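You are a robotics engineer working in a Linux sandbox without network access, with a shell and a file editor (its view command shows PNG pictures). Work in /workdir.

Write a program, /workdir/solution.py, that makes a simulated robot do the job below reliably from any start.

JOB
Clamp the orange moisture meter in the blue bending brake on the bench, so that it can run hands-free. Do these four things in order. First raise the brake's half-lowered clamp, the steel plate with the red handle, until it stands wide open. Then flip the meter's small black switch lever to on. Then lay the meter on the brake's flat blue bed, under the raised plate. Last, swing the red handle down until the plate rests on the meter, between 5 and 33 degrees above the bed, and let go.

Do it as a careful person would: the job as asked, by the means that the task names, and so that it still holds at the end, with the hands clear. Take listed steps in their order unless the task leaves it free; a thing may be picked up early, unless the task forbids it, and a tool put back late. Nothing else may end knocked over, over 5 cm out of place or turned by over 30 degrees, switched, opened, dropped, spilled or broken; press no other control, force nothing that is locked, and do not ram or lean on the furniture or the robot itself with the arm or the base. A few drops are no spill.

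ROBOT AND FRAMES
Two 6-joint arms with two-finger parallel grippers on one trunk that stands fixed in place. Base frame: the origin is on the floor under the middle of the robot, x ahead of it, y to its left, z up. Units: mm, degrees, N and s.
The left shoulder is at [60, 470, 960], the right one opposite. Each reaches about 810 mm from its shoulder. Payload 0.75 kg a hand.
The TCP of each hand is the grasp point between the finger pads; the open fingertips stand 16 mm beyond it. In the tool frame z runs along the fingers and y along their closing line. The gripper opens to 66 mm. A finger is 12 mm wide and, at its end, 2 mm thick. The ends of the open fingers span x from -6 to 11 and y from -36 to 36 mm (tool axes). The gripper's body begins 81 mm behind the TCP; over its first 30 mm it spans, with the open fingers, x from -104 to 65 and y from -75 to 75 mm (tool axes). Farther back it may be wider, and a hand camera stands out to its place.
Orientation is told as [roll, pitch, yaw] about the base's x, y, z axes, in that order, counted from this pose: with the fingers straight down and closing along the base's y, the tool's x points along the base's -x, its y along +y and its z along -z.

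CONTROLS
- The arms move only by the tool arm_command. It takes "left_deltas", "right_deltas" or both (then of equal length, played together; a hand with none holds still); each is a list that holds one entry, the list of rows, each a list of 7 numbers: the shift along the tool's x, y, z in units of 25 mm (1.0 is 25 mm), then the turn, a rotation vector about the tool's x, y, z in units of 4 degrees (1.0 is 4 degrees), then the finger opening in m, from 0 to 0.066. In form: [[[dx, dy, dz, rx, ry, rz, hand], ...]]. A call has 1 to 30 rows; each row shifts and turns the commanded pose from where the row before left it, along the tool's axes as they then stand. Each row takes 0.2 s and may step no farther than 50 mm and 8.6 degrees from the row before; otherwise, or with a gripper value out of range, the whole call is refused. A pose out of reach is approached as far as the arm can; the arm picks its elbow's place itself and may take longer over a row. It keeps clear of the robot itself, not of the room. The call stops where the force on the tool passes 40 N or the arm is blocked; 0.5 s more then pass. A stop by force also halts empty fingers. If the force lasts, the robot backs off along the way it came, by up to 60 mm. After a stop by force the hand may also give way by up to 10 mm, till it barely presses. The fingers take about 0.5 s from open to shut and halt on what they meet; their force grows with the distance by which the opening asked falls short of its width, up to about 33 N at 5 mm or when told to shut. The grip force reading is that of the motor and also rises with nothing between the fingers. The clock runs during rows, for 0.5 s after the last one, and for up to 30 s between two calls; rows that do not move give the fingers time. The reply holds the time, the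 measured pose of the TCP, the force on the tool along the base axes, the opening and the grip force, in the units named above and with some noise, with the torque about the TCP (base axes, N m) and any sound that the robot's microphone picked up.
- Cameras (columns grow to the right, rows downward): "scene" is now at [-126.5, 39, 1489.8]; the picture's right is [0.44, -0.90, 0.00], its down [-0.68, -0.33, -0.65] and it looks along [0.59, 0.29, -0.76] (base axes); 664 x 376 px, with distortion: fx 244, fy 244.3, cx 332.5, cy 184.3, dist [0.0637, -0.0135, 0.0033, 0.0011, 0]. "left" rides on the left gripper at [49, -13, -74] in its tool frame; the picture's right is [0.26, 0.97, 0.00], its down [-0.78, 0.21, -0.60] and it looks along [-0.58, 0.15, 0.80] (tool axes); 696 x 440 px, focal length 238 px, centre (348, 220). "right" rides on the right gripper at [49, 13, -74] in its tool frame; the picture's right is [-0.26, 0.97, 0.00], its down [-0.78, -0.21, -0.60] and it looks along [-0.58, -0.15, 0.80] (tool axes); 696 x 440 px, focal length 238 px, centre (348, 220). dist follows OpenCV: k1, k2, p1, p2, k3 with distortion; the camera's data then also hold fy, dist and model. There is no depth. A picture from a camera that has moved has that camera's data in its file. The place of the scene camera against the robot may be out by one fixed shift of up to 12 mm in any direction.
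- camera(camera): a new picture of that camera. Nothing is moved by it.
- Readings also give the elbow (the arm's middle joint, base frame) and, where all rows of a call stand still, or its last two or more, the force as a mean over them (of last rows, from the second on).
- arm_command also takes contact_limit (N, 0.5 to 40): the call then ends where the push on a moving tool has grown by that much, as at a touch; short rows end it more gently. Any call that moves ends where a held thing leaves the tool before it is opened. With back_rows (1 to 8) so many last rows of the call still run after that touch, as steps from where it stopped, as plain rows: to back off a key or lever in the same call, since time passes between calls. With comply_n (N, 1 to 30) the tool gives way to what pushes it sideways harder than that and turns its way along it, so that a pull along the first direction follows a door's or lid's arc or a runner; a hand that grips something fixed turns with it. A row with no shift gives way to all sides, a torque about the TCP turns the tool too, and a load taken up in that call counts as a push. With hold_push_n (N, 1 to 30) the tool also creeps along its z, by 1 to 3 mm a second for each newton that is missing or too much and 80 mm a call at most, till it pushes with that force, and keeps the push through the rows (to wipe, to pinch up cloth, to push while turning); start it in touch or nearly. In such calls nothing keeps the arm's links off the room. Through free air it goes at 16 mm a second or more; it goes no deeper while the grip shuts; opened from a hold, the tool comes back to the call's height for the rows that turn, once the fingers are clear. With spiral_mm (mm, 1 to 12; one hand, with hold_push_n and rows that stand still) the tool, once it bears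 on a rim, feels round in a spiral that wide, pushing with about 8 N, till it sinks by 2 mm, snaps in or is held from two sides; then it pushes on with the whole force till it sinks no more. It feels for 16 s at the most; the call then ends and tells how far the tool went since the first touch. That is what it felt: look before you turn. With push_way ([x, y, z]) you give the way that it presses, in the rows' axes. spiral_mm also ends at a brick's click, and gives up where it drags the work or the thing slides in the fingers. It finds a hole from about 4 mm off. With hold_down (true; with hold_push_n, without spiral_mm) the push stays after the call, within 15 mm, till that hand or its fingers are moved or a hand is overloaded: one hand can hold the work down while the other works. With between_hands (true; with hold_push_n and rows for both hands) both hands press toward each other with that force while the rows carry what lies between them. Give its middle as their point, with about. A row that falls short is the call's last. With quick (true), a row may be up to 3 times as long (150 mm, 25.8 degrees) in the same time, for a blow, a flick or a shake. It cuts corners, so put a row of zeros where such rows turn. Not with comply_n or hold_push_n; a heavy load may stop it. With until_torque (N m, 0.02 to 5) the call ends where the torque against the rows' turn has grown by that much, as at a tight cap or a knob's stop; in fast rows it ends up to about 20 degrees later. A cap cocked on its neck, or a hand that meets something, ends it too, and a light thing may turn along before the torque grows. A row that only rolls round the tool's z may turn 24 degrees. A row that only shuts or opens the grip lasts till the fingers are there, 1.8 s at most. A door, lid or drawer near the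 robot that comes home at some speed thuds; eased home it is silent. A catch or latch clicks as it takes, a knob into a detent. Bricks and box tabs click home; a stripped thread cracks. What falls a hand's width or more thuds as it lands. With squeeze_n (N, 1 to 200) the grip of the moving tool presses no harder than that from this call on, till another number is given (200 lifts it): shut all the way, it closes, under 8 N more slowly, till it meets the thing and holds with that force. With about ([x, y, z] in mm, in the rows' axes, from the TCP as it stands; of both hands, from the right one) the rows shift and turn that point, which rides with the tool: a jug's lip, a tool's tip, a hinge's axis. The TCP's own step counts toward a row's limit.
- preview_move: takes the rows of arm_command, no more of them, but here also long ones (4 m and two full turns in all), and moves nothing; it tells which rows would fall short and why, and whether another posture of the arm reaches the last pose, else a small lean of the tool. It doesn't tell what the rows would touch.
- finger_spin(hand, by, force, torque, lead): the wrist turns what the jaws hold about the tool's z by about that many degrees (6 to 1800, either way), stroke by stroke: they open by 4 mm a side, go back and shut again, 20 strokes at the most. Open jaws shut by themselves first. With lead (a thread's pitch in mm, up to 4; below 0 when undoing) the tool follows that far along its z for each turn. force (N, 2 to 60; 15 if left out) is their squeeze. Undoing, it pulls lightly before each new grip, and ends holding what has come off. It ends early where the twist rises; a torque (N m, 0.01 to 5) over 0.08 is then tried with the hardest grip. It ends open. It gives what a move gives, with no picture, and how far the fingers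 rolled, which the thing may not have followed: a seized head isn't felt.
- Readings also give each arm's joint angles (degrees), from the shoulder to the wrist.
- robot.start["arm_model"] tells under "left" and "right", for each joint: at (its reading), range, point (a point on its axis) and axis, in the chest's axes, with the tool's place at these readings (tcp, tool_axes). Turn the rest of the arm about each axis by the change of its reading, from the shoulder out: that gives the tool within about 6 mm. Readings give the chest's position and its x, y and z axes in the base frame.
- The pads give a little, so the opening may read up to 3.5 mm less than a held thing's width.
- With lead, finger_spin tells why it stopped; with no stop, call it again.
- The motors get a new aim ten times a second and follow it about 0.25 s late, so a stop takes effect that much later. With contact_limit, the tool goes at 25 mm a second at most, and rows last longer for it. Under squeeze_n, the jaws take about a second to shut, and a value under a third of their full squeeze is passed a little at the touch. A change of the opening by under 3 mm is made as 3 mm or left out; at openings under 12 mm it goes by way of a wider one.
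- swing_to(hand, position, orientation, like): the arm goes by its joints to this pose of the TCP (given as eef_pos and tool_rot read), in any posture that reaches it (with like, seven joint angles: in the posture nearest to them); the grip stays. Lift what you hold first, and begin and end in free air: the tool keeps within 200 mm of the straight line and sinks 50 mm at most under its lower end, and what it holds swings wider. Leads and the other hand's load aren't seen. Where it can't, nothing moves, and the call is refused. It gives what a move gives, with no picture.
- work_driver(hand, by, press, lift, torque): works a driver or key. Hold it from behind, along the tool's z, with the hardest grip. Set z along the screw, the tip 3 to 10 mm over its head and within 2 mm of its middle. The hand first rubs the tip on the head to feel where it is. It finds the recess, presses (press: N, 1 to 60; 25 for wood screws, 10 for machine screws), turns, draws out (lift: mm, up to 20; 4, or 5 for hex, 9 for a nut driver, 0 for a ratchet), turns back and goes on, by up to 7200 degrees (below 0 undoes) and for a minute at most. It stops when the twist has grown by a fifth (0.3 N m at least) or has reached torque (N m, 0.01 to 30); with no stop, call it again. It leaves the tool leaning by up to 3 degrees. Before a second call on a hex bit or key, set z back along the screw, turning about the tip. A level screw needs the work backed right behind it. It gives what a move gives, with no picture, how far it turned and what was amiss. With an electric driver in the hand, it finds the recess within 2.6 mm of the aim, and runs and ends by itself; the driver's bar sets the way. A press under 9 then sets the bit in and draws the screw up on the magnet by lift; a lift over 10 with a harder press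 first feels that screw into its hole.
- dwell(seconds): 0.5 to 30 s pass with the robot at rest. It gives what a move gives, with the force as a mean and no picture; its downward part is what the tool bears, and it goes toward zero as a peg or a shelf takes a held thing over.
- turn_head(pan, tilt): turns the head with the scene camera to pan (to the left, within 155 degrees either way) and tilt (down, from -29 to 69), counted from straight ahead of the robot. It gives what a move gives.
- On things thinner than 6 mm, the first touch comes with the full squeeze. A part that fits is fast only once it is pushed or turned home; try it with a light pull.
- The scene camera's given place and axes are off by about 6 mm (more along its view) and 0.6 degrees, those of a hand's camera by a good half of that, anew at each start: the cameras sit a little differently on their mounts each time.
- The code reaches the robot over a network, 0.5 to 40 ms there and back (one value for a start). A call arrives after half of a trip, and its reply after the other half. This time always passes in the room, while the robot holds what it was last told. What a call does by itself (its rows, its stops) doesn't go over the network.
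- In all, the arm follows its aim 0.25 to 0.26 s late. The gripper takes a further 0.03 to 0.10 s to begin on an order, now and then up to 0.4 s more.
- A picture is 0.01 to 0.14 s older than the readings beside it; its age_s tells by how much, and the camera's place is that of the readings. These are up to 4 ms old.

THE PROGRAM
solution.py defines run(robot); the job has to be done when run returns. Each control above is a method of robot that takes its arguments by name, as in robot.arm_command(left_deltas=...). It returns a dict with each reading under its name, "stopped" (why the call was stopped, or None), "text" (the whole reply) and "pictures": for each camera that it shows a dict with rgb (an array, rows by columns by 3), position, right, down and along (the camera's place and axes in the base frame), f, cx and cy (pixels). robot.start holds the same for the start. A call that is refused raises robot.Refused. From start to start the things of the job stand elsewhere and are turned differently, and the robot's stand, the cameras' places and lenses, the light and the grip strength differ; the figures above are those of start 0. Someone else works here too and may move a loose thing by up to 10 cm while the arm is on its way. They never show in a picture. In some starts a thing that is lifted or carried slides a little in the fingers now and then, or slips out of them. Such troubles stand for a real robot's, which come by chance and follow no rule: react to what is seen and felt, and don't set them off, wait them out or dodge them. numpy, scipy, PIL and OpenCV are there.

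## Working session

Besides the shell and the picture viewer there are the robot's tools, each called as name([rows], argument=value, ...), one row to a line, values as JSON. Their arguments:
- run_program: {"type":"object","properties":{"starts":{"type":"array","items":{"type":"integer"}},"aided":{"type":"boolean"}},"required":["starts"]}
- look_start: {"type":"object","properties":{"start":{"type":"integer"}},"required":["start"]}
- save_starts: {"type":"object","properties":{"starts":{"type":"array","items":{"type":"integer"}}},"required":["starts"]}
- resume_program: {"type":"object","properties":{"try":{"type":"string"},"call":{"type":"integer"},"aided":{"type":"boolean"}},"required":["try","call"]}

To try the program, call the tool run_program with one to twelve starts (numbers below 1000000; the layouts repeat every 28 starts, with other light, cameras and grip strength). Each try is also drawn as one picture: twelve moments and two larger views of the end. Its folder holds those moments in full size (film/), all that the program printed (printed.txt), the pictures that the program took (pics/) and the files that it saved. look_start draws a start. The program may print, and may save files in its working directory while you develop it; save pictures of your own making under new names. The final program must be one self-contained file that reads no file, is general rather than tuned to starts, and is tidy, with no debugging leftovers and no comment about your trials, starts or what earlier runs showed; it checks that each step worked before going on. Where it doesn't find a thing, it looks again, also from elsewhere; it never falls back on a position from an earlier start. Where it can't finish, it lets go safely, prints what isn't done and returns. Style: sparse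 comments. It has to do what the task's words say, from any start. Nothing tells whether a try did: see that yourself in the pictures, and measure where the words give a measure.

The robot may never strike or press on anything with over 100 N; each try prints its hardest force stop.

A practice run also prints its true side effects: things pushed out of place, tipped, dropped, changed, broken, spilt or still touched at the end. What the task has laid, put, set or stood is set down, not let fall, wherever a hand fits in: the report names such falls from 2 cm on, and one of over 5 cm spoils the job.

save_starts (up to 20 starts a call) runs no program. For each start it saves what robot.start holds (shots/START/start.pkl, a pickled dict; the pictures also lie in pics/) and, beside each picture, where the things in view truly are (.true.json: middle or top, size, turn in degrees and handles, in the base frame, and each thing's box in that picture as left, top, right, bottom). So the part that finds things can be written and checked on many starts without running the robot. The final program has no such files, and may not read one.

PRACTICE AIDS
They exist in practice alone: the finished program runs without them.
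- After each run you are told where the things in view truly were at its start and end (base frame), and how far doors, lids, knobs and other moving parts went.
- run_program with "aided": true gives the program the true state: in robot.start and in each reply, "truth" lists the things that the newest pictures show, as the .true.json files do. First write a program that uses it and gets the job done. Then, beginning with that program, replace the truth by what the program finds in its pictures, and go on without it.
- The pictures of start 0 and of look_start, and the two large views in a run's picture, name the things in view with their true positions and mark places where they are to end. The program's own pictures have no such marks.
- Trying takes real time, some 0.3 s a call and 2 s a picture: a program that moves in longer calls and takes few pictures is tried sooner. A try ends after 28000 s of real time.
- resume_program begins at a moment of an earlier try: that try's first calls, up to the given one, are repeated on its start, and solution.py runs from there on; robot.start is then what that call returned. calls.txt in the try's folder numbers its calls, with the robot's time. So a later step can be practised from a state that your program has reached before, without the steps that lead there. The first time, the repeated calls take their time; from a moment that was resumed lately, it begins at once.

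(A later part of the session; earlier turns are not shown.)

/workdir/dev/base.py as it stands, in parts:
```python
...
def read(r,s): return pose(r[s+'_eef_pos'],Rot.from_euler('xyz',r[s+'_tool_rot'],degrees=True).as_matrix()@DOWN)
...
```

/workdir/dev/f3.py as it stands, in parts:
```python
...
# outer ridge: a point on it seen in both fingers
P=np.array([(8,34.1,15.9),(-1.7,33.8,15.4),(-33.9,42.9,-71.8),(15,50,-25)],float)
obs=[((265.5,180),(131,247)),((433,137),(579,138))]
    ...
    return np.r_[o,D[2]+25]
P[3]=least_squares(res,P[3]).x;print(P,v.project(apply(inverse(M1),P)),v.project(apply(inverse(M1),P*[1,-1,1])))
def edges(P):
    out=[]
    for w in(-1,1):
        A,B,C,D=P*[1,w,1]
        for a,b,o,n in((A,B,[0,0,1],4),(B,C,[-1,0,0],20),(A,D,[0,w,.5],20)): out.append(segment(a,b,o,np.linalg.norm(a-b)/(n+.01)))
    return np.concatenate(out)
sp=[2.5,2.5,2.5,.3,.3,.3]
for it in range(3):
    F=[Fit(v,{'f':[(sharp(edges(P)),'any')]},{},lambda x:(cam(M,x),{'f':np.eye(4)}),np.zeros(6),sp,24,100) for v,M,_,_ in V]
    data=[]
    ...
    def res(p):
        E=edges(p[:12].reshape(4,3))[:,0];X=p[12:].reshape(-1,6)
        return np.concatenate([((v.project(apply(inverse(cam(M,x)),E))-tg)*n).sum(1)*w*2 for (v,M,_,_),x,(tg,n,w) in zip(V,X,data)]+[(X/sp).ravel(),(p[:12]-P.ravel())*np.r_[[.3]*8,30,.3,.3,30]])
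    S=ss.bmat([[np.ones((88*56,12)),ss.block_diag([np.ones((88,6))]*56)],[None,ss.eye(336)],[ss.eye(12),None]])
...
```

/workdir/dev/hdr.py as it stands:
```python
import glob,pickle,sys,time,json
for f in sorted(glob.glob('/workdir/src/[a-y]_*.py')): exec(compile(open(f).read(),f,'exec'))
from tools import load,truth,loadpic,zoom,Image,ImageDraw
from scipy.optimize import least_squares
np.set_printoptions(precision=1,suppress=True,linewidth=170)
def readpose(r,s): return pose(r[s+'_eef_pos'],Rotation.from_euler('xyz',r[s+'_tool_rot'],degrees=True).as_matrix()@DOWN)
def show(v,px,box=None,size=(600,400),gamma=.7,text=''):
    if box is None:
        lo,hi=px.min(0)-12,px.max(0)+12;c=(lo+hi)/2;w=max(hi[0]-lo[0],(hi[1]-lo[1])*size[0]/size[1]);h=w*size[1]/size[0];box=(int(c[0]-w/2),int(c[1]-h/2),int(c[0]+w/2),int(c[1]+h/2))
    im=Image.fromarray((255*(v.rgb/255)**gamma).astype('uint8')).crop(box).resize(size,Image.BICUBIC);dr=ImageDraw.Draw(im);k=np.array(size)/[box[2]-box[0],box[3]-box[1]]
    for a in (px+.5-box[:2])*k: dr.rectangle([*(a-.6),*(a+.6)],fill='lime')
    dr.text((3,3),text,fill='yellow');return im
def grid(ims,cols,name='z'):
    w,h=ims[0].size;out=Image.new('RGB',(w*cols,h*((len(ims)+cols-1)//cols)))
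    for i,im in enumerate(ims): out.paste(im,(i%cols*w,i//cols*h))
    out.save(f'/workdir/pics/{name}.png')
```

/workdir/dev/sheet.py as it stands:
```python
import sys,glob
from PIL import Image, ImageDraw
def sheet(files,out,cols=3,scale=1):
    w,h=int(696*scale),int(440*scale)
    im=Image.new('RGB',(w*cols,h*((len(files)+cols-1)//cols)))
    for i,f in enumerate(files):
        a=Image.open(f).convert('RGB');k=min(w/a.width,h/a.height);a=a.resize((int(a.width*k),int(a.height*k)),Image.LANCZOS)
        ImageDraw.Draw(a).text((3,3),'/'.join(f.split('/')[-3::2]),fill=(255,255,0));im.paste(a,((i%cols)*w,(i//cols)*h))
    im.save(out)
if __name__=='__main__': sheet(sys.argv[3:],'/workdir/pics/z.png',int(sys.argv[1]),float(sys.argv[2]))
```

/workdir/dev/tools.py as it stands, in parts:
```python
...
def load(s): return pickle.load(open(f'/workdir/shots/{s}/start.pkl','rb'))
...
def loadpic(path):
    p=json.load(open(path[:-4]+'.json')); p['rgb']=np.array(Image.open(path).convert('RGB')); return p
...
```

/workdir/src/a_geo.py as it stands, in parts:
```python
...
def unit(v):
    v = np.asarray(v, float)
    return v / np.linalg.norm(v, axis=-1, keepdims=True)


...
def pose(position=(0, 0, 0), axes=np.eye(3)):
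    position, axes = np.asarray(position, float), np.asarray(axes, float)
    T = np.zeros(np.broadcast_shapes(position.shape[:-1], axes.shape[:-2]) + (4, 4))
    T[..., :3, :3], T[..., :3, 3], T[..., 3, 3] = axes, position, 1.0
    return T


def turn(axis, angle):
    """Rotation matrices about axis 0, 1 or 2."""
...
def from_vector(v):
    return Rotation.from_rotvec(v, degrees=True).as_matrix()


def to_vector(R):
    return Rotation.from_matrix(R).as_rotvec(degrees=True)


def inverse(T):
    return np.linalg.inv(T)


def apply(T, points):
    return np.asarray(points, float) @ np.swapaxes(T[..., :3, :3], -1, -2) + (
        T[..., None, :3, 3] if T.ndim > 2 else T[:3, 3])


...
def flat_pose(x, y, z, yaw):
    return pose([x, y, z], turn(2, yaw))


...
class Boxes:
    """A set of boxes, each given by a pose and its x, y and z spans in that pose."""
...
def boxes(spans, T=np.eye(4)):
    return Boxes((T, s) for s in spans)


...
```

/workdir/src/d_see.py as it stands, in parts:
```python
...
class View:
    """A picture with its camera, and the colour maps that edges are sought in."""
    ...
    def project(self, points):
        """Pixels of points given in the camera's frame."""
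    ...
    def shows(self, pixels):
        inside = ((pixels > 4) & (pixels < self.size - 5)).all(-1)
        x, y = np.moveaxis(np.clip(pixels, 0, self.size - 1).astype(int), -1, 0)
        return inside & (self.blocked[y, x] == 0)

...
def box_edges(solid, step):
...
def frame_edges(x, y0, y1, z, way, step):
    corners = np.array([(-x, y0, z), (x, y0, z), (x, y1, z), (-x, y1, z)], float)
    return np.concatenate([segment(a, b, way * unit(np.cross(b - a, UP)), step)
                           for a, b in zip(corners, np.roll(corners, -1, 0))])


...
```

View /workdir/pics/z.png

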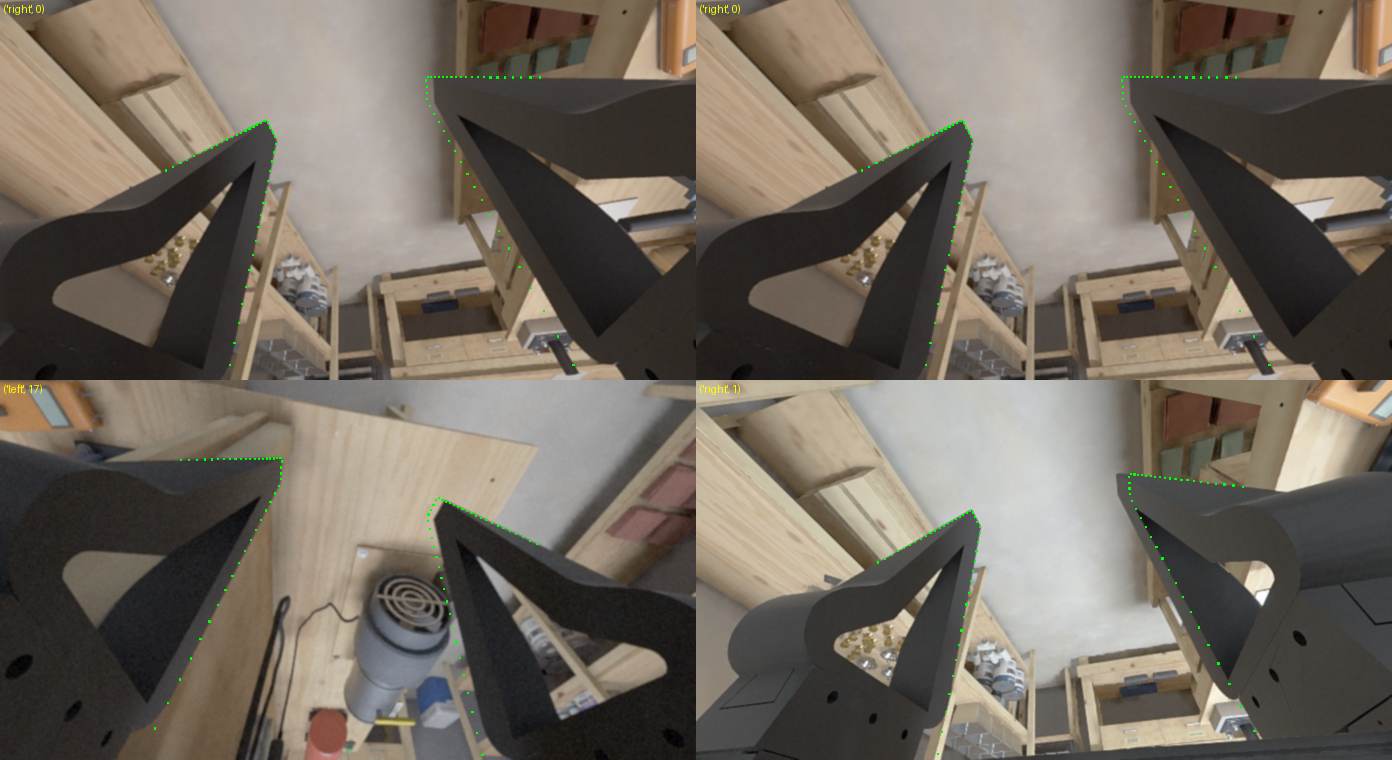

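```bash
cd /workdir/dev; cat > t.py <<'EOF'
exec(open('hdr.py').read())
for s in range(0,28,2):
    d=load(s);o=[]
    for side in SIDES:
        p=d['pictures'][side];v=View(p);M=inverse(readpose(d,side))@v.camera
        o+=[p['rgb'].shape[:2],round(p['f']),round(p['cx']),round(p['cy']),M[:3,3],to_vector(M[:3,:3]),d[side+'_opening']]
    p=d['pictures']['scene']
    print(s,*o,'|',p['rgb'].shape[:2],round(p['f']),np.array(p['position']),d['head pan, tilt'])
print(d['pictures']['left'].keys())
EOF
python3 t.py
```

```text
0 (440, 696) 238 348 220 [ 47.9 -12.9 -73.9] [-31.1 -24.   72.5] 65.9 (440, 696) 238 348 220 [ 49.1  13.8 -74.9] [-25.7 -33.4 100.9] 65.9 | (376, 664) 244 [-126.5   39.  1489.8] [25.9, 49.1]
2 (440, 696) 238 348 220 [ 47.8 -12.2 -73.7] [-31.1 -24.   72.4] 66.0 (440, 696) 238 348 220 [ 49.8  12.7 -75.2] [-25.6 -33.4 100.7] 66.0 | (376, 664) 230 [-117.9   24.4 1494. ] [15.3, 46.5]
4 (440, 696) 238 348 220 [ 47.7 -12.8 -74.1] [-31.1 -24.   72.4] 66.1 (440, 696) 238 348 220 [ 49.   13.8 -74.8] [-25.7 -33.4 100.8] 66.1 | (376, 664) 238 [-130.6   40.7 1485.9] [28.0, 51.7]
6 (440, 696) 238 348 220 [ 48.1 -13.5 -74.1] [-31.2 -24.1  72.5] 66.0 (440, 696) 238 348 220 [ 48.3  14.  -74.9] [-25.7 -33.5 100.8] 66.0 | (376, 664) 232 [-113.7   28.8 1502.9] [17.2, 41.1]
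8 (440, 696) 238 348 220 [ 48.9 -13.5 -73.9] [-31.1 -24.   72.4] 66.0 (440, 696) 238 348 220 [ 47.4  12.7 -75.4] [-25.7 -33.4 100.7] 66.0 | (376, 664) 281 [-113.    37.  1509.8] [21.5, 37.2]
10 (440, 696) 238 348 220 [ 48.2 -13.3 -73.7] [-31.2 -24.   72.4] 66.0 (440, 696) 238 348 220 [ 48.3  14.1 -75. ] [-25.6 -33.4 100.8] 66.0 | (376, 664) 248 [-118.2   48.  1509.5] [28.4, 37.3]
12 (440, 696) 238 348 220 [ 47.7 -12.3 -73.8] [-31.1 -24.   72.5] 66.0 (440, 696) 238 348 220 [ 49.8  13.2 -75.3] [-25.8 -33.4 100.7] 66.0 | (376, 664) 269 [-107.5   24.6 1513.2] [13.9, 35.2]
14 (440, 696) 238 348 220 [ 47.8 -13.4 -73.7] [-31.2 -23.9  72.5] 66.1 (440, 696) 238 348 220 [ 48.6  14.3 -75.3] [-25.7 -33.4 100.8] 66.1 | (376, 664) 284 [-118.9   39.3 1500.7] [24.0, 42.5]
16 (440, 696) 238 348 220 [ 48.3 -13.7 -74. ] [-31.1 -24.1  72.4] 66.1 (440, 696) 238 348 220 [ 48.1  14.3 -74.8] [-25.7 -33.5 100.8] 66.1 | (376, 664) 227 [-105.8  -17.  1513.4] [-9.5, 35.1]
18 (440, 696) 238 348 220 [ 47.7 -13.  -73.8] [-31.2 -24.   72.5] 65.9 (440, 696) 238 348 220 [ 49.1  14.  -74.8] [-25.7 -33.4 100.8] 65.9 | (376, 664) 305 [-110.8    5.7 1500.5] [3.4, 42.6]
20 (440, 696) 238 348 220 [ 49.1 -13.  -73.8] [-31.1 -24.   72.6] 66.0 (440, 696) 238 348 220 [ 47.8  12.  -74.7] [-25.5 -33.4 100.9] 66.0 | (376, 664) 249 [-102.8    3.7 1517.7] [2.1, 32.7]
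22 (440, 696) 238 348 220 [ 49.5 -12.6 -73.9] [-31.2 -24.   72.3] 66.0 (440, 696) 238 348 220 [ 48.9  12.1 -74.4] [-25.7 -33.3 100.7] 66.0 | (376, 664) 283 [-107.5   23.7 1512.5] [13.4, 35.6]
24 (440, 696) 238 348 220 [ 49.1 -12.1 -74.3] [-31.1 -24.   72.3] 66.0 (440, 696) 238 348 220 [ 48.6  11.9 -74.9] [-25.6 -33.4 100.7] 66.0 | (376, 664) 262 [-109.5   38.  1518.7] [21.3, 32.2]
26 (440, 696) 238 348 220 [ 48.6 -12.4 -74. ] [-31.1 -23.9  72.4] 66.0 (440, 696) 238 348 220 [ 48.7  12.3 -74.8] [-25.6 -33.3 100.8] 66.0 | (376, 664) 275 [-107.    22.8 1513.3] [12.9, 35.2]
dict_keys(['position', 'right', 'down', 'along', 'f', 'cx', 'cy', 'age_s', 'rgb'])
```

```bash
cd /workdir/dev; sed -i 's/range(0,28,2)/range(1,28,2)/' t.py; python3 t.py | cut -c1-175; python3 sheet.py 4 0.68 ../shots/{0,1,3,5,9,13,17,21}/pics/000_right.png
```

```text
1 (440, 696) 238 348 220 [ 48.6 -12.  -74.1] [-31.2 -24.   72.6] 66.0 (440, 696) 238 348 220 [ 46.2  11.2 -70.4] [-25.8 -33.4 100.9] 66.0 | (376, 664) 279 [-115.3   36.1 1504.
3 (440, 696) 238 348 220 [ 48.1 -13.2 -74.1] [-31.2 -24.   72.4] 66.0 (440, 696) 238 348 220 [ 48.6  14.1 -75.2] [-25.7 -33.3 100.8] 66.0 | (376, 664) 292 [-113.6   28.3 1502.
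5 (440, 696) 238 348 220 [ 48.9 -12.1 -73.8] [-31.1 -24.   72.4] 66.0 (440, 696) 238 348 220 [ 48.8  11.9 -74.7] [-25.8 -33.4 100.8] 66.0 | (376, 664) 245 [-118.2   32.6 1497.
7 (440, 696) 238 348 220 [ 48.2 -13.5 -73.8] [-31.1 -24.   72.4] 65.9 (440, 696) 238 348 220 [ 48.2  13.7 -74.9] [-25.7 -33.5 100.9] 65.9 | (376, 664) 258 [-112.9    8.  1497.
9 (440, 696) 238 348 220 [ 48.  -12.  -73.8] [-31.2 -24.   72.5] 66.0 (440, 696) 238 348 220 [ 49.6  11.9 -75.2] [-25.6 -33.3 100.8] 66.0 | (376, 664) 228 [-112.8    7.9 1497.
11 (440, 696) 238 348 220 [ 48.6 -13.6 -73.9] [-31.1 -24.   72.4] 66.1 (440, 696) 238 348 220 [ 47.7  13.6 -75.2] [-25.7 -33.4 100.8] 66.1 | (376, 664) 224 [-113.1   24.7 1501
13 (440, 696) 238 348 220 [ 48.1 -12.2 -74. ] [-31.2 -24.   72.3] 65.9 (440, 696) 238 348 220 [ 49.7  13.2 -75.2] [-25.8 -33.4 100.7] 65.9 | (376, 664) 282 [-114.1   35.6 1506
15 (440, 696) 238 348 220 [ 47.5 -12.6 -74.1] [-31.3 -23.9  72.4] 66.0 (440, 696) 238 348 220 [ 49.5  13.4 -75. ] [-25.8 -33.2 100.8] 66.0 | (376, 664) 260 [-116.8   29.  1497
17 (440, 696) 238 348 220 [ 48.2 -12.  -73.8] [-31.1 -24.   72.6] 65.9 (440, 696) 238 348 220 [ 49.9  12.3 -75.1] [-25.7 -33.4 100.9] 65.9 | (376, 664) 268 [-120.1   30.6 1493
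19 (440, 696) 238 348 220 [ 49.2 -13.5 -74. ] [-31.2 -23.9  72.4] 66.1 (440, 696) 238 348 220 [ 47.3  12.5 -75.2] [-25.8 -33.4 100.8] 66.1 | (376, 664) 234 [-112.3   -8.4 1498
21 (440, 696) 238 348 220 [ 48.7 -13.6 -73.8] [-31.1 -24.   72.4] 65.9 (440, 696) 238 348 220 [ 47.9  13.4 -74.7] [-25.6 -33.4 100.7] 65.9 | (376, 664) 223 [-111.8   -5.3 1498
23 (440, 696) 238 348 220 [ 49.2 -12.9 -73.9] [-31.1 -24.   72.3] 66.1 (440, 696) 238 348 220 [ 47.8  12.3 -75. ] [-25.7 -33.3 100.7] 66.1 | (376, 664) 289 [-116.3  -13.5 1492
25 (440, 696) 238 348 220 [ 49.1 -12.8 -73.7] [-31.2 -23.9  72.4] 66.0 (440, 696) 238 348 220 [ 47.5  12.3 -74.8] [-25.7 -33.3 100.8] 66.0 | (376, 664) 262 [-109.4  -10.3 1503
27 (440, 696) 238 348 220 [ 47.8 -13.2 -73.8] [-31.1 -23.9  72.4] 66.0 (440, 696) 238 348 220 [ 49.3  13.7 -75.3] [-25.6 -33.3 100.8] 66.0 | (376, 664) 247 [-107.1   13.7 1509
dict_keys(['position', 'right', 'down', 'along', 'f', 'cx', 'cy', 'age_s', 'rgb'])
```

View /workdir/pics/z.png

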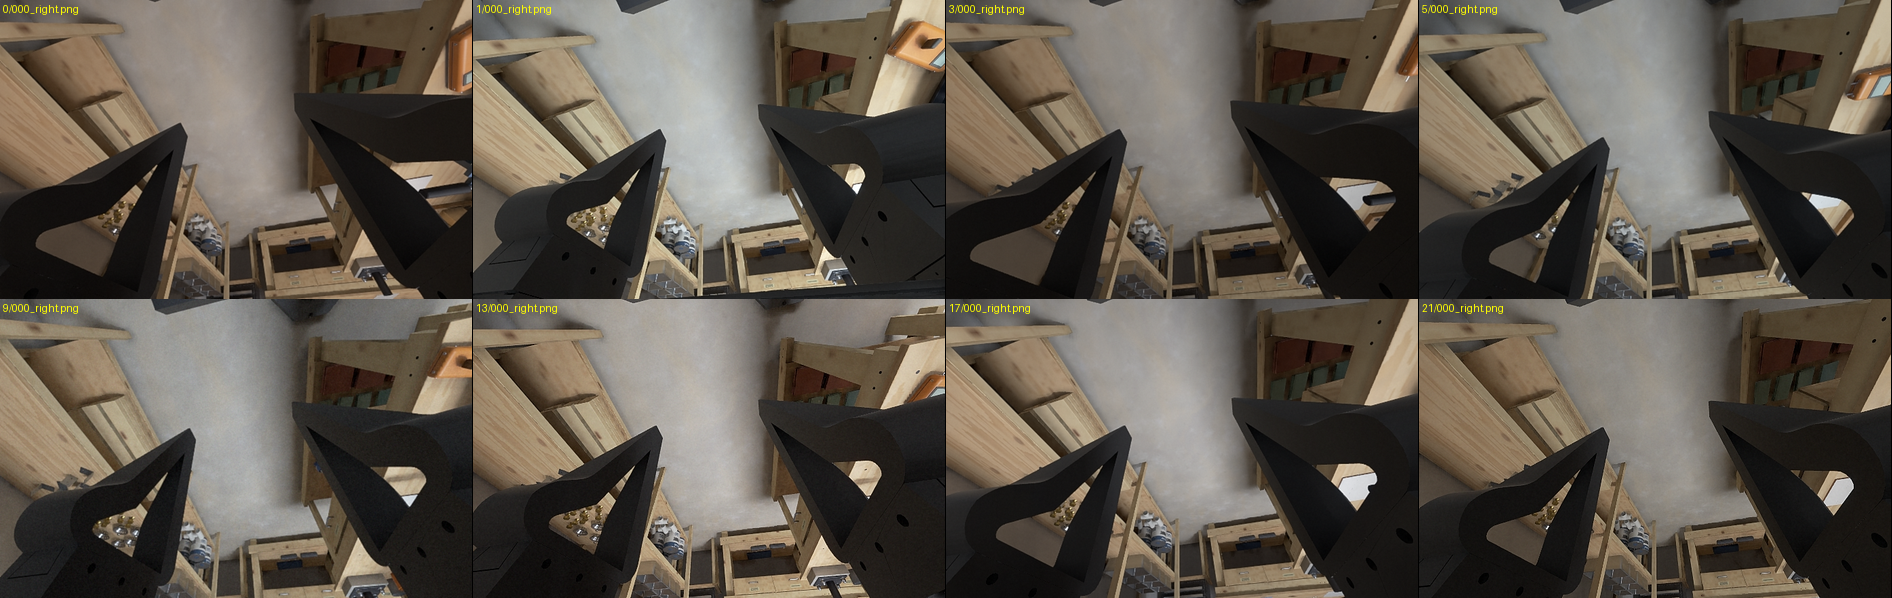

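```bash
cd /workdir/dev; python3 - <<'EOF'
s=open('f3.py').read()
s=s.replace("P=np.array([(8,34.1,15.9),(-1.7,33.8,15.4),(-33.9,42.9,-71.8),(15,50,-25)],float)","P=np.array([(8,33.6,16),(-1.7,33.4,16),(-21,38,-40),(15,50,-25)],float)")
s=s.replace("P[3]=least_squares(res,P[3]).x;","P[3]=17,49,-25;")
s=s.replace("np.r_[[.3]*8,30,.3,.3,30]","np.r_[.3,.3,300,.3,.3,300,.3,.3,300,.3,.3,300]")
s=s.replace("sp=[2.5,2.5,2.5,.3,.3,.3]","sp=[3,3,3,.3,.3,.3]").replace("sp,24,100)","sp,36,300)").replace("for it in range(3)","for it in range(5)")
open('f3.py','w').write(s)
EOF
time python3 f3.py | tail -28
```

```text
 [ 17.3  49.4 -25. ]] [-0.2  0.2  0.  -0.   0.   0. ] [2.9 1.9 3.6 0.2 0.2 0.3] 0.8429361375684056
[[  8.5  33.2  16. ]
 [ -1.4  33.   16. ]
 [-20.   37.7 -40. ]
 [ 17.3  49.4 -25. ]] [-0.2  0.2  0.  -0.   0.   0. ] [2.9 1.9 3.6 0.2 0.2 0.3] 0.8440727504554155
[[  8.5  33.2  16. ]
 [ -1.4  33.   16. ]
 [-20.   37.7 -40. ]
 [ 17.4  49.3 -25. ]] [-0.2  0.2  0.1 -0.   0.   0. ] [2.9 1.9 3.6 0.2 0.2 0.3] 0.8406582982172798
[[  8.6  33.2  16. ]
 [ -1.3  33.   16. ]
 [-20.   37.7 -40. ]
 [ 17.4  49.4 -25. ]] [-0.2  0.2  0.1 -0.   0.   0. ] [2.9 1.9 3.6 0.2 0.2 0.3] 0.8427373468335337
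[[ -5.7   0.5   7.3   0.1   0.   -0.1  47.9 -12.9 -73.9  94.4]
 [ -6.2  -3.3   4.2  -0.1  -0.2   0.1  49.1  13.8 -74.9  90. ]
 [ -0.1  -1.1   1.4   0.3   0.   -0.1  48.6 -12.  -74.1  96.8]
 [  5.9   2.5 -11.   -0.1   0.1   0.3  46.2  11.2 -70.4  94.8]
 [ -1.3   0.    3.8   0.1   0.2  -0.4  47.8 -12.2 -73.7  94.5]
 [ -3.9   0.2   4.6  -0.4  -0.2   0.1  49.8  12.7 -75.2  92.7]
 [  1.8   2.4  -2.1   0.1  -0.   -0.1  48.1 -13.2 -74.1  91.9]
 [ -3.5   1.3   5.   -0.4  -0.    0.2  48.6  14.1 -75.2  93.8]
 [ -3.9   0.2   1.9   0.2  -0.1  -0.1  47.7 -12.8 -74.1  97.4]
 [  3.1   5.7  -0.8  -0.    0.2  -0.1  49.   13.8 -74.8  97.6]
 [ -2.6   0.7   1.7   0.   -0.3  -0.3  48.9 -12.1 -73.8  96.7]
 [  3.8   1.3   2.7  -0.2   0.1   0.4  48.8  11.9 -74.7  93.5]
 [  1.8   3.7  -4.8   0.   -0.   -0.3  48.1 -13.5 -74.1  96.5]
 [  2.2  -2.3   0.8  -0.1  -0.1   0.3  48.3  14.  -74.9  91.2]]
[0.1 0.2 0.2 0.1 0.1 0.1]
real	0m18.332s
user	0m17.942s
sys	0m0.591s
```

View /workdir/pics/z.png

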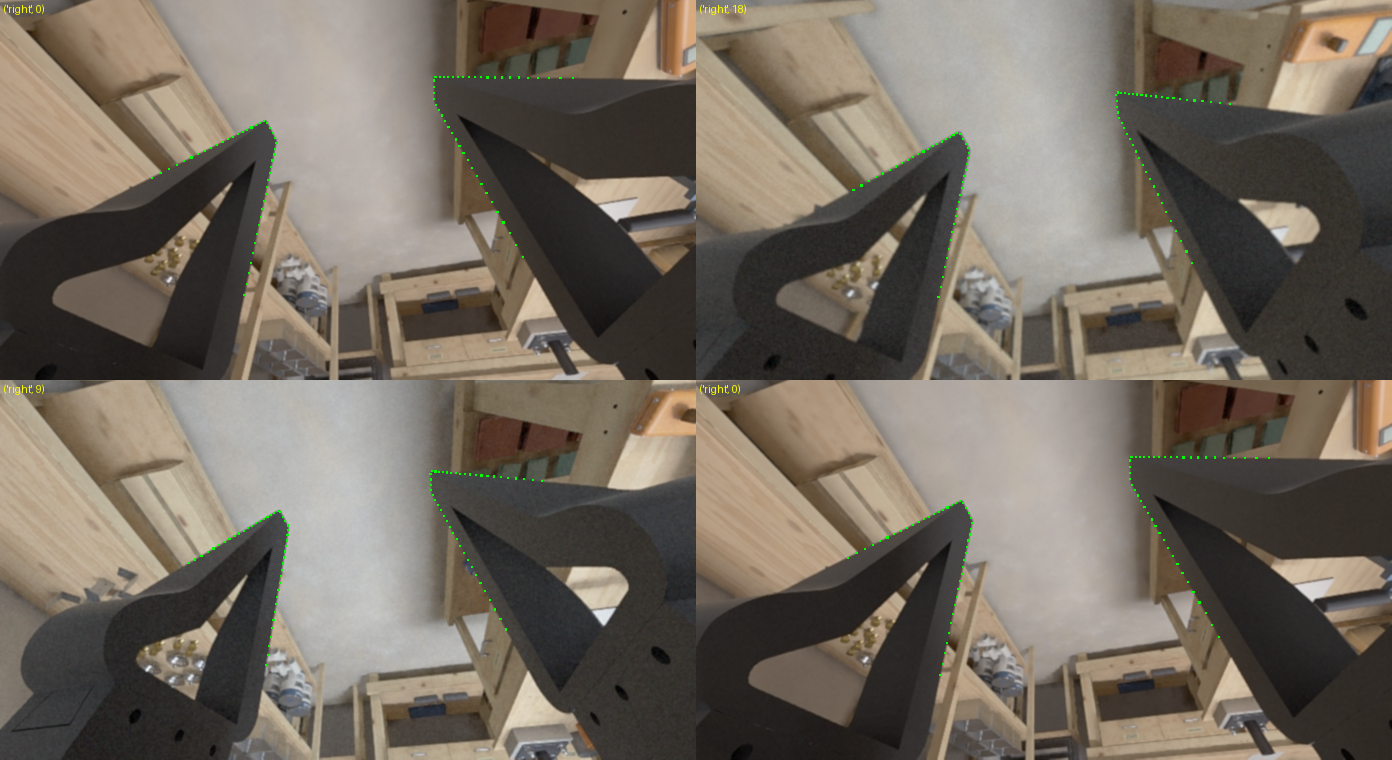

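```bash
cd /workdir/dev; cat > t.py <<'EOF'
exec(open('hdr.py').read())
ims=[]
for k,box in(('010',(240,0,460,220)),('015',(30,0,270,240)),('017',(250,220,430,400)),('022',(350,270,520,440)),('008',(300,120,440,260)),('024',(200,100,540,440))):
    p=loadpic(f'../runs/004_start0/pics/{k}_right.png');ims.append(Image.fromarray(p['rgb']).crop(box).resize((600,600),Image.BICUBIC))
grid(ims,3)
EOF
python3 t.py
```

```text
(no output)
```

View /workdir/pics/z.png

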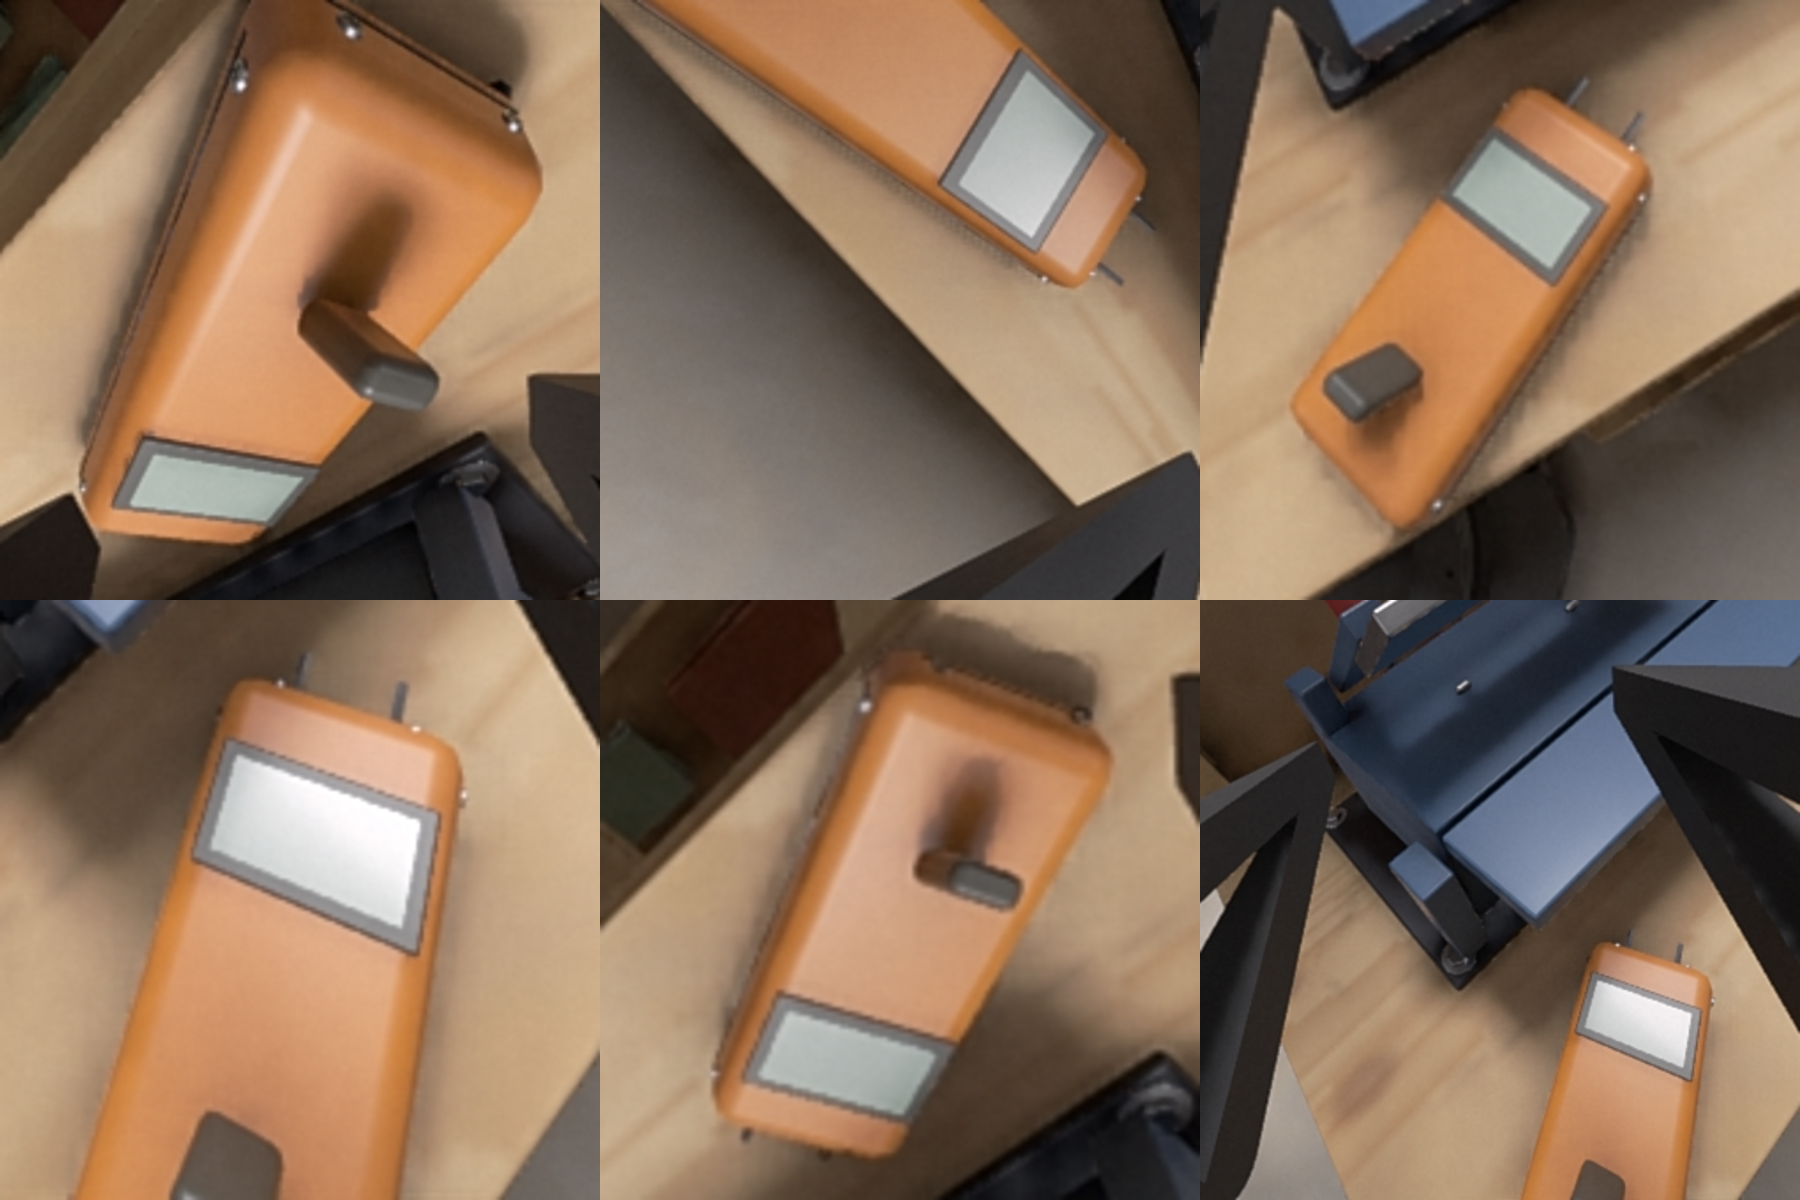

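```bash
cd /workdir/dev; cat > m3.py <<'EOF'
exec(open('hdr.py').read())
files,cams,_=pickle.load(open('cal.pkl','rb'))
print(files)
def fingermask(v):
    m=np.zeros(v.blocked.shape,np.uint8)
    for P in ([(268,172),(284,200),(238,440),(0,440),(0,275)],[(426,128),(696,130),(696,440),(590,440),(426,165)]): cv2.fillPoly(m,[np.array(P)],1)
    v.blocked=cv2.dilate(m,np.ones((9,9)))
idx=[0,1,2,4,5,6,7];V=[View(loadpic(files[i])) for i in idx];C=[cams[i] for i in idx]
for v in V: fingermask(v)
_seg=segment
def segment(a,b,o,step):
    a,b=np.asarray(a,float),np.asarray(b,float);L=np.linalg.norm(b-a);n=24 if L>80 else 10 if L>19 else 3
    return _seg(a,b,o,L/(n+.01))
D0=dict(w=27.5,l=65,z0=1,z1=28,r=6,bx=24.5,by0=13.5,by1=44,bz=28.8,ly=-27.5,lz=30,lw=7,lt=4,ll=26,lr=2,la=25)
def outl(d):
    d=type('D',(),d)
    inner=boxes([(-d.w+d.r,d.w-d.r,-d.l+d.r,d.l-d.r,d.z0+d.r,d.z1-d.r)])
    L=pose([0,d.ly,d.lz],turn(0,d.la))
    lev=boxes([(-d.lw+d.lr,d.lw-d.lr,-d.lt+d.lr,d.lt-d.lr,0,d.ll-d.lr)],L)
    return inner,lev,d
def _rounded(edges,radius,eye):
    centre,step,outward=np.moveaxis(edges,1,0);tangent=unit(step);toward=eye-centre;toward-=tangent*(toward*tangent).sum(1,keepdims=True)
    lean=np.minimum(radius/np.linalg.norm(toward,axis=1,keepdims=True),1)
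    N=[lean*unit(toward)+way*np.sqrt(1-lean**2)*np.cross(tangent,unit(toward)) for way in(-1,1)]
    return np.concatenate([np.stack([centre+radius*n,step,n],1) for n in N]),np.concatenate([(n*outward).min(1)>=0 for n in N])
def pts(d,eye):
    inner,lev,d=outl(d)
    a,oa=_rounded(box_edges(inner,5),d.r,eye)
    b=frame_edges(d.bx,d.by0,d.by1,d.bz,-1,5)
    e=apply(inverse(lev.frames[0]),eye);c,oc=_rounded(box_edges(Boxes([(np.eye(4),np.c_[-lev.half[0],lev.half[0]].ravel())]),5),d.lr,e);F=lev.frames[0]
    c=np.stack([apply(F,c[:,0]),c[:,1]@F[:3,:3].T,-c[:,2]@F[:3,:3].T],1);oc&=c[:,0,2]>33
    return np.concatenate([a,b,c]),np.r_[oa,np.ones(len(b),bool),oc],np.r_[np.zeros(len(a)),np.ones(len(b)),np.ones(len(c))*2]
m0=np.array([431-570,-8-235,0,-66.]);M=flat_pose(*m0);m0[:2]-=6.5*M[:2,1]
def cam(c,x,m): return inverse(flat_pose(*m))@pose(c[:3,3]+x[:3],from_vector(x[3:])@c[:3,:3])
def match(v,c,d,R):
    S,ok,k=pts(d,c[:3,3]);I=inverse(c);u=v.project(apply(I,S[:,0]));t=v.project(apply(I,S[:,0]+S[:,1]))-u;n=unit(t[:,::-1]*[1,-1]+1e-9);o=v.project(apply(I,S[:,0]+S[:,2]))-u;n*=np.sign((o*n).sum(1)+1e-9)[:,None]
    ok=ok&v.shows(u);off,st=v.edges('orange',u,n,R,3);j=(st*np.exp(-(off/R)**2)).argmax(1);off,st=off[np.arange(len(j)),j],st[np.arange(len(j)),j]
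    return u+off[:,None]*n,n,st*ok*np.minimum(np.linalg.norm(t,axis=1)/4,1.5)**.5,u,ok
d=dict(D0);names=[k for k in D0 if k not in('lz','la')];X=np.zeros((len(V),6));m=m0.copy();N=len(names)
for R in(8,6,4,3,2,2):
    Ms=[match(v,cam(c,x,m),d,R) for v,c,x in zip(V,C,X)]
    def res(p):
        dd={**d,**dict(zip(names,p))};out=[(p[:N]-[D0[k] for k in names])/2,(p[N:N+4]-m0)/[3,3,.1,2]]
        for v,c,x,(tg,n,w,u,ok) in zip(V,C,p[N+4:].reshape(-1,6),Ms):
            cc=cam(c,x,p[N:N+4]);S=pts(dd,cc[:3,3])[0][:,0];out+=[(((v.project(apply(inverse(cc),S))-tg)*n).sum(1)*w)[w>0],x/[.7,.7,.7,.2,.2,.2]]
        return np.concatenate(out)
    p=least_squares(res,np.r_[[d[k] for k in names],m,X.ravel()],loss='cauchy',f_scale=R/3,max_nfev=5).x
    d.update(zip(names,p));m=p[N:N+4];X=p[N+4:].reshape(-1,6)
print({k:round(float(x),1) for k,x in d.items()});print(m,m0);print(X)
ims=[]
for v,c,x in zip(V[1:],C[1:],X[1:]):
    tg,n,w,u,ok=match(v,cam(c,x,m),d,2);ims.append(show(v,u[ok],size=(600,560),gamma=1))
grid(ims,3)
EOF
time python3 m3.py
```

```text
['../runs/004_start0/pics/006_right.png', '../runs/004_start0/pics/008_right.png', '../runs/004_start0/pics/010_right.png', '../runs/004_start0/pics/012_right.png', '../runs/004_start0/pics/015_right.png', '../runs/004_start0/pics/017_right.png', '../runs/004_start0/pics/020_right.png', '../runs/004_start0/pics/022_right.png', '../runs/005_start0/pics/011_right.png']Traceback (most recent call last):
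  File "/workdir/dev/m3.py", line 47, in <module>
    p=least_squares(res,np.r_[[d[k] for k in names],m,X.ravel()],loss='cauchy',f_scale=R/3,max_nfev=5).x
      ~~~~~~~~~~~~~^^^^^^^^^^^^^^^^^^^^^^^^^^^^^^^^^^^^^^^^^^^^^^^^^^^^^^^^^^^^^^^^^^^^^^^^^^^^^^^^^^^
    return func(*args, **kwargs)
    result = trf(vector_fun.fun, vector_fun.jac, x0, f0, J0, lb, ub, ftol, xtol,
                 gtol, max_nfev, x_scale, loss_function, tr_solver,
                 tr_options.copy(), verbose, callback=callback_wrapped)
    return trf_no_bounds(
        fun, jac, x0, f0, J0, ftol, xtol, gtol, max_nfev, x_scale,
        loss_function, tr_solver, tr_options, verbose, callback=callback)
    f_new = fun(x_new)
    self._update_fun()
    ~~~~~~~~~~~~~~~~^^
    self.f = self.fun_wrapped(xp_copy(self.x))
             ~~~~~~~~~~~~~~~~^^^^^^^^^^^^^^^^^
    return np.atleast_1d(self.fun(x))
                         ~~~~~~~~^^^
    return self.f(x, *self.args, **self.kwargs)
           ~~~~~~^^^^^^^^^^^^^^^^^^^^^^^^^^^^^^
  File "/workdir/dev/m3.py", line 45, in res
    cc=cam(c,x,p[N:N+4]);S=pts(dd,cc[:3,3])[0][:,0];out+=[(((v.project(apply(inverse(cc),S))-tg)*n).sum(1)*w)[w>0],x/[.7,.7,.7,.2,.2,.2]]
                                                             ~~~~~~~~~~~~~~~~~~~~~~~~~~~~~~~^~~
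ValueError: operands could not be broadcast together with shapes (338,2) (464,2) 

real	0m1.500s
user	0m1.728s
sys	0m0.080s
```

View /workdir/pics/z.png

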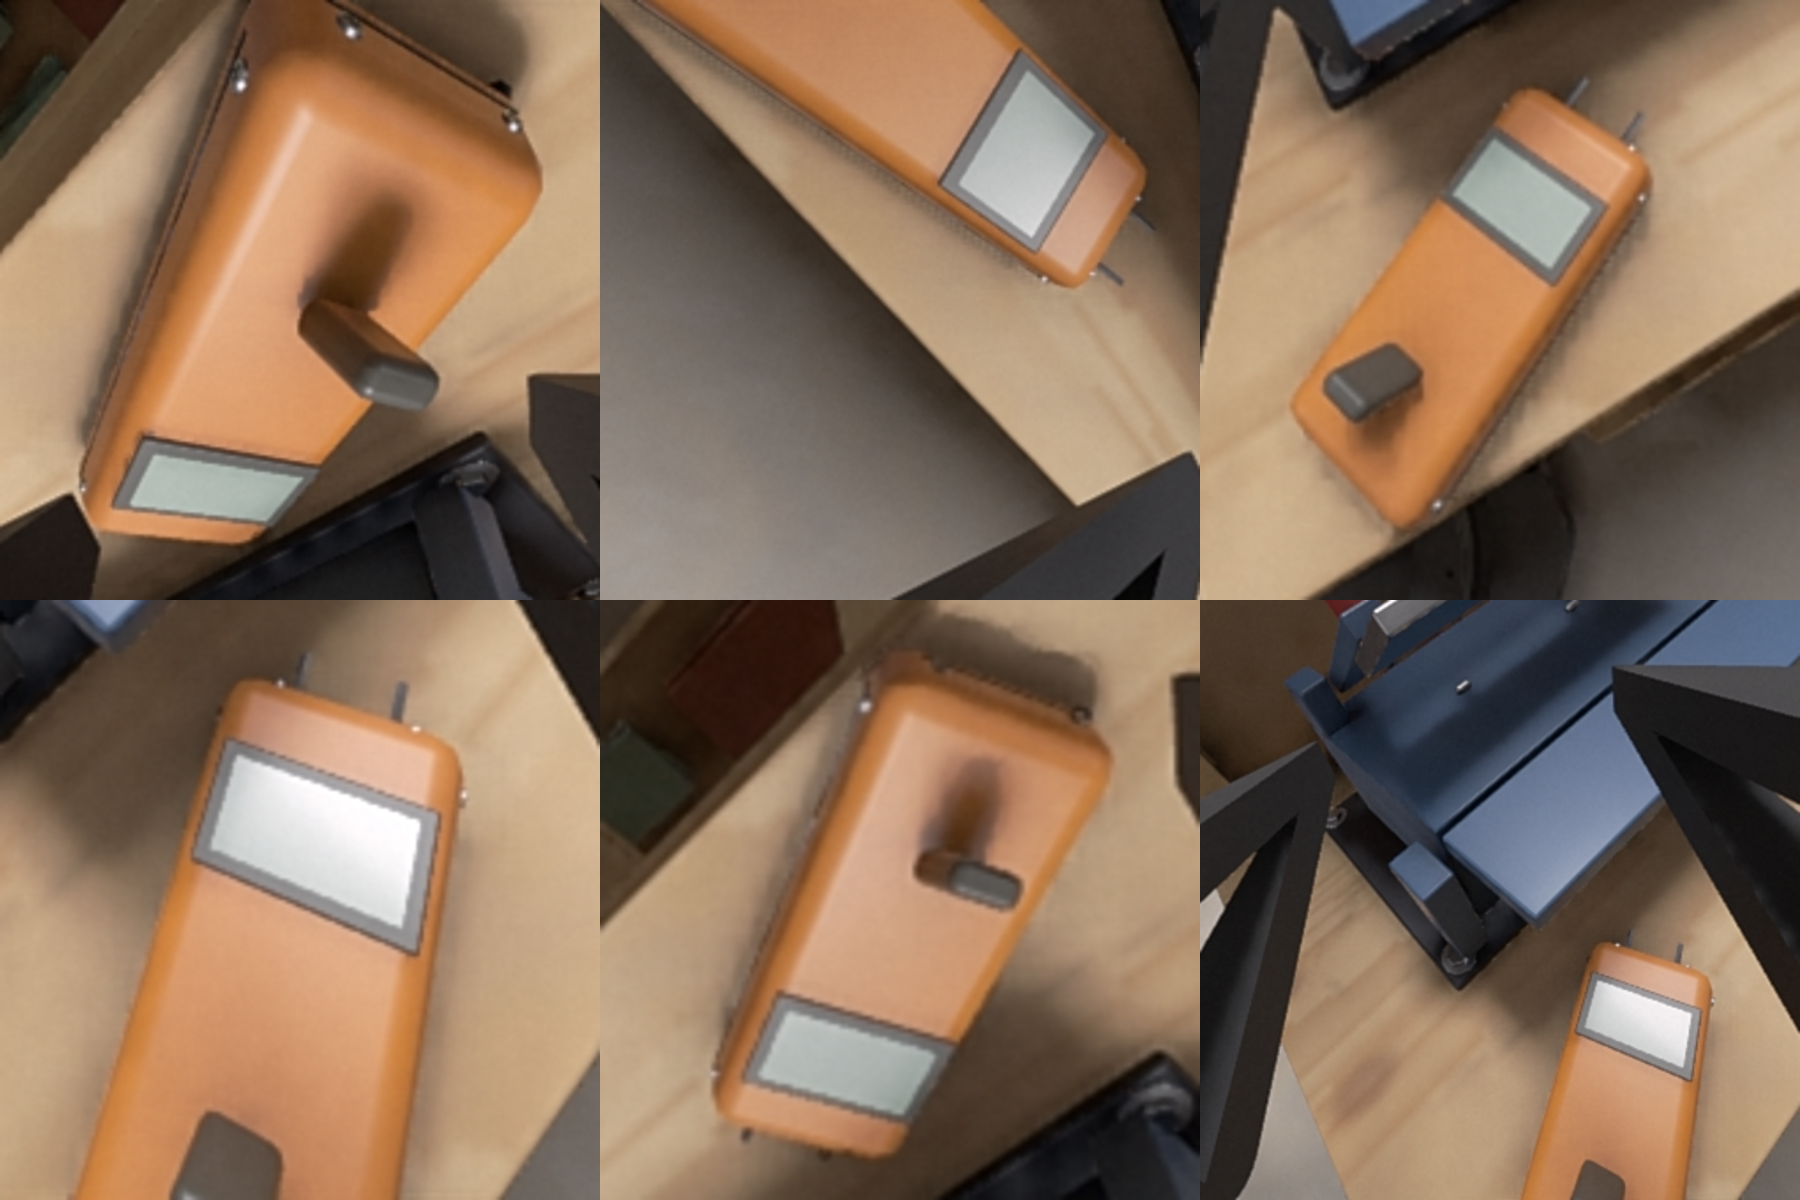

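```bash
cd /workdir/dev; sed -i 's/n=24 if L>80 else 10 if L>19 else 3/n=16/' m3.py; time python3 m3.py | tail -10
```

```text
['../runs/004_start0/pics/006_right.png', '../runs/004_start0/pics/008_right.png', '../runs/004_start0/pics/010_right.png', '../runs/004_start0/pics/012_right.png', '../runs/004_start0/pics/015_right.png', '../runs/004_start0/pics/017_right.png', '../runs/004_start0/pics/020_right.png', '../runs/004_start0/pics/022_right.png', '../runs/005_start0/pics/011_right.png']
{'w': 27.8, 'l': 65.8, 'z0': 3.3, 'z1': 30.8, 'r': 10.8, 'bx': 23.7, 'by0': 16.2, 'by1': 45.1, 'bz': 29.4, 'ly': -27.3, 'lz': 30.0, 'lw': 7.4, 'lt': 3.1, 'll': 32.3, 'lr': 3.0, 'la': 25.0}
[-145.4 -247.5    0.   -65.9] [-144.9 -245.6    0.   -66. ]
[[-0.1 -0.1 -0.2 -0.1  0.1 -0. ]
 [ 0.   0.  -0.1 -0.   0.  -0. ]
 [ 0.  -0.   0.  -0.   0.  -0. ]
 [-0.4  0.1  0.1  0.1  0.1  0.1]
 [ 0.2 -0.1  2.2 -0.1 -0.  -0. ]
 [ 0.1  0.1 -0.   0.  -0.5  0. ]
 [-0.   0.  -0.5  0.   0.   0. ]]
real	0m20.988s
user	0m22.725s
sys	0m0.068s
```

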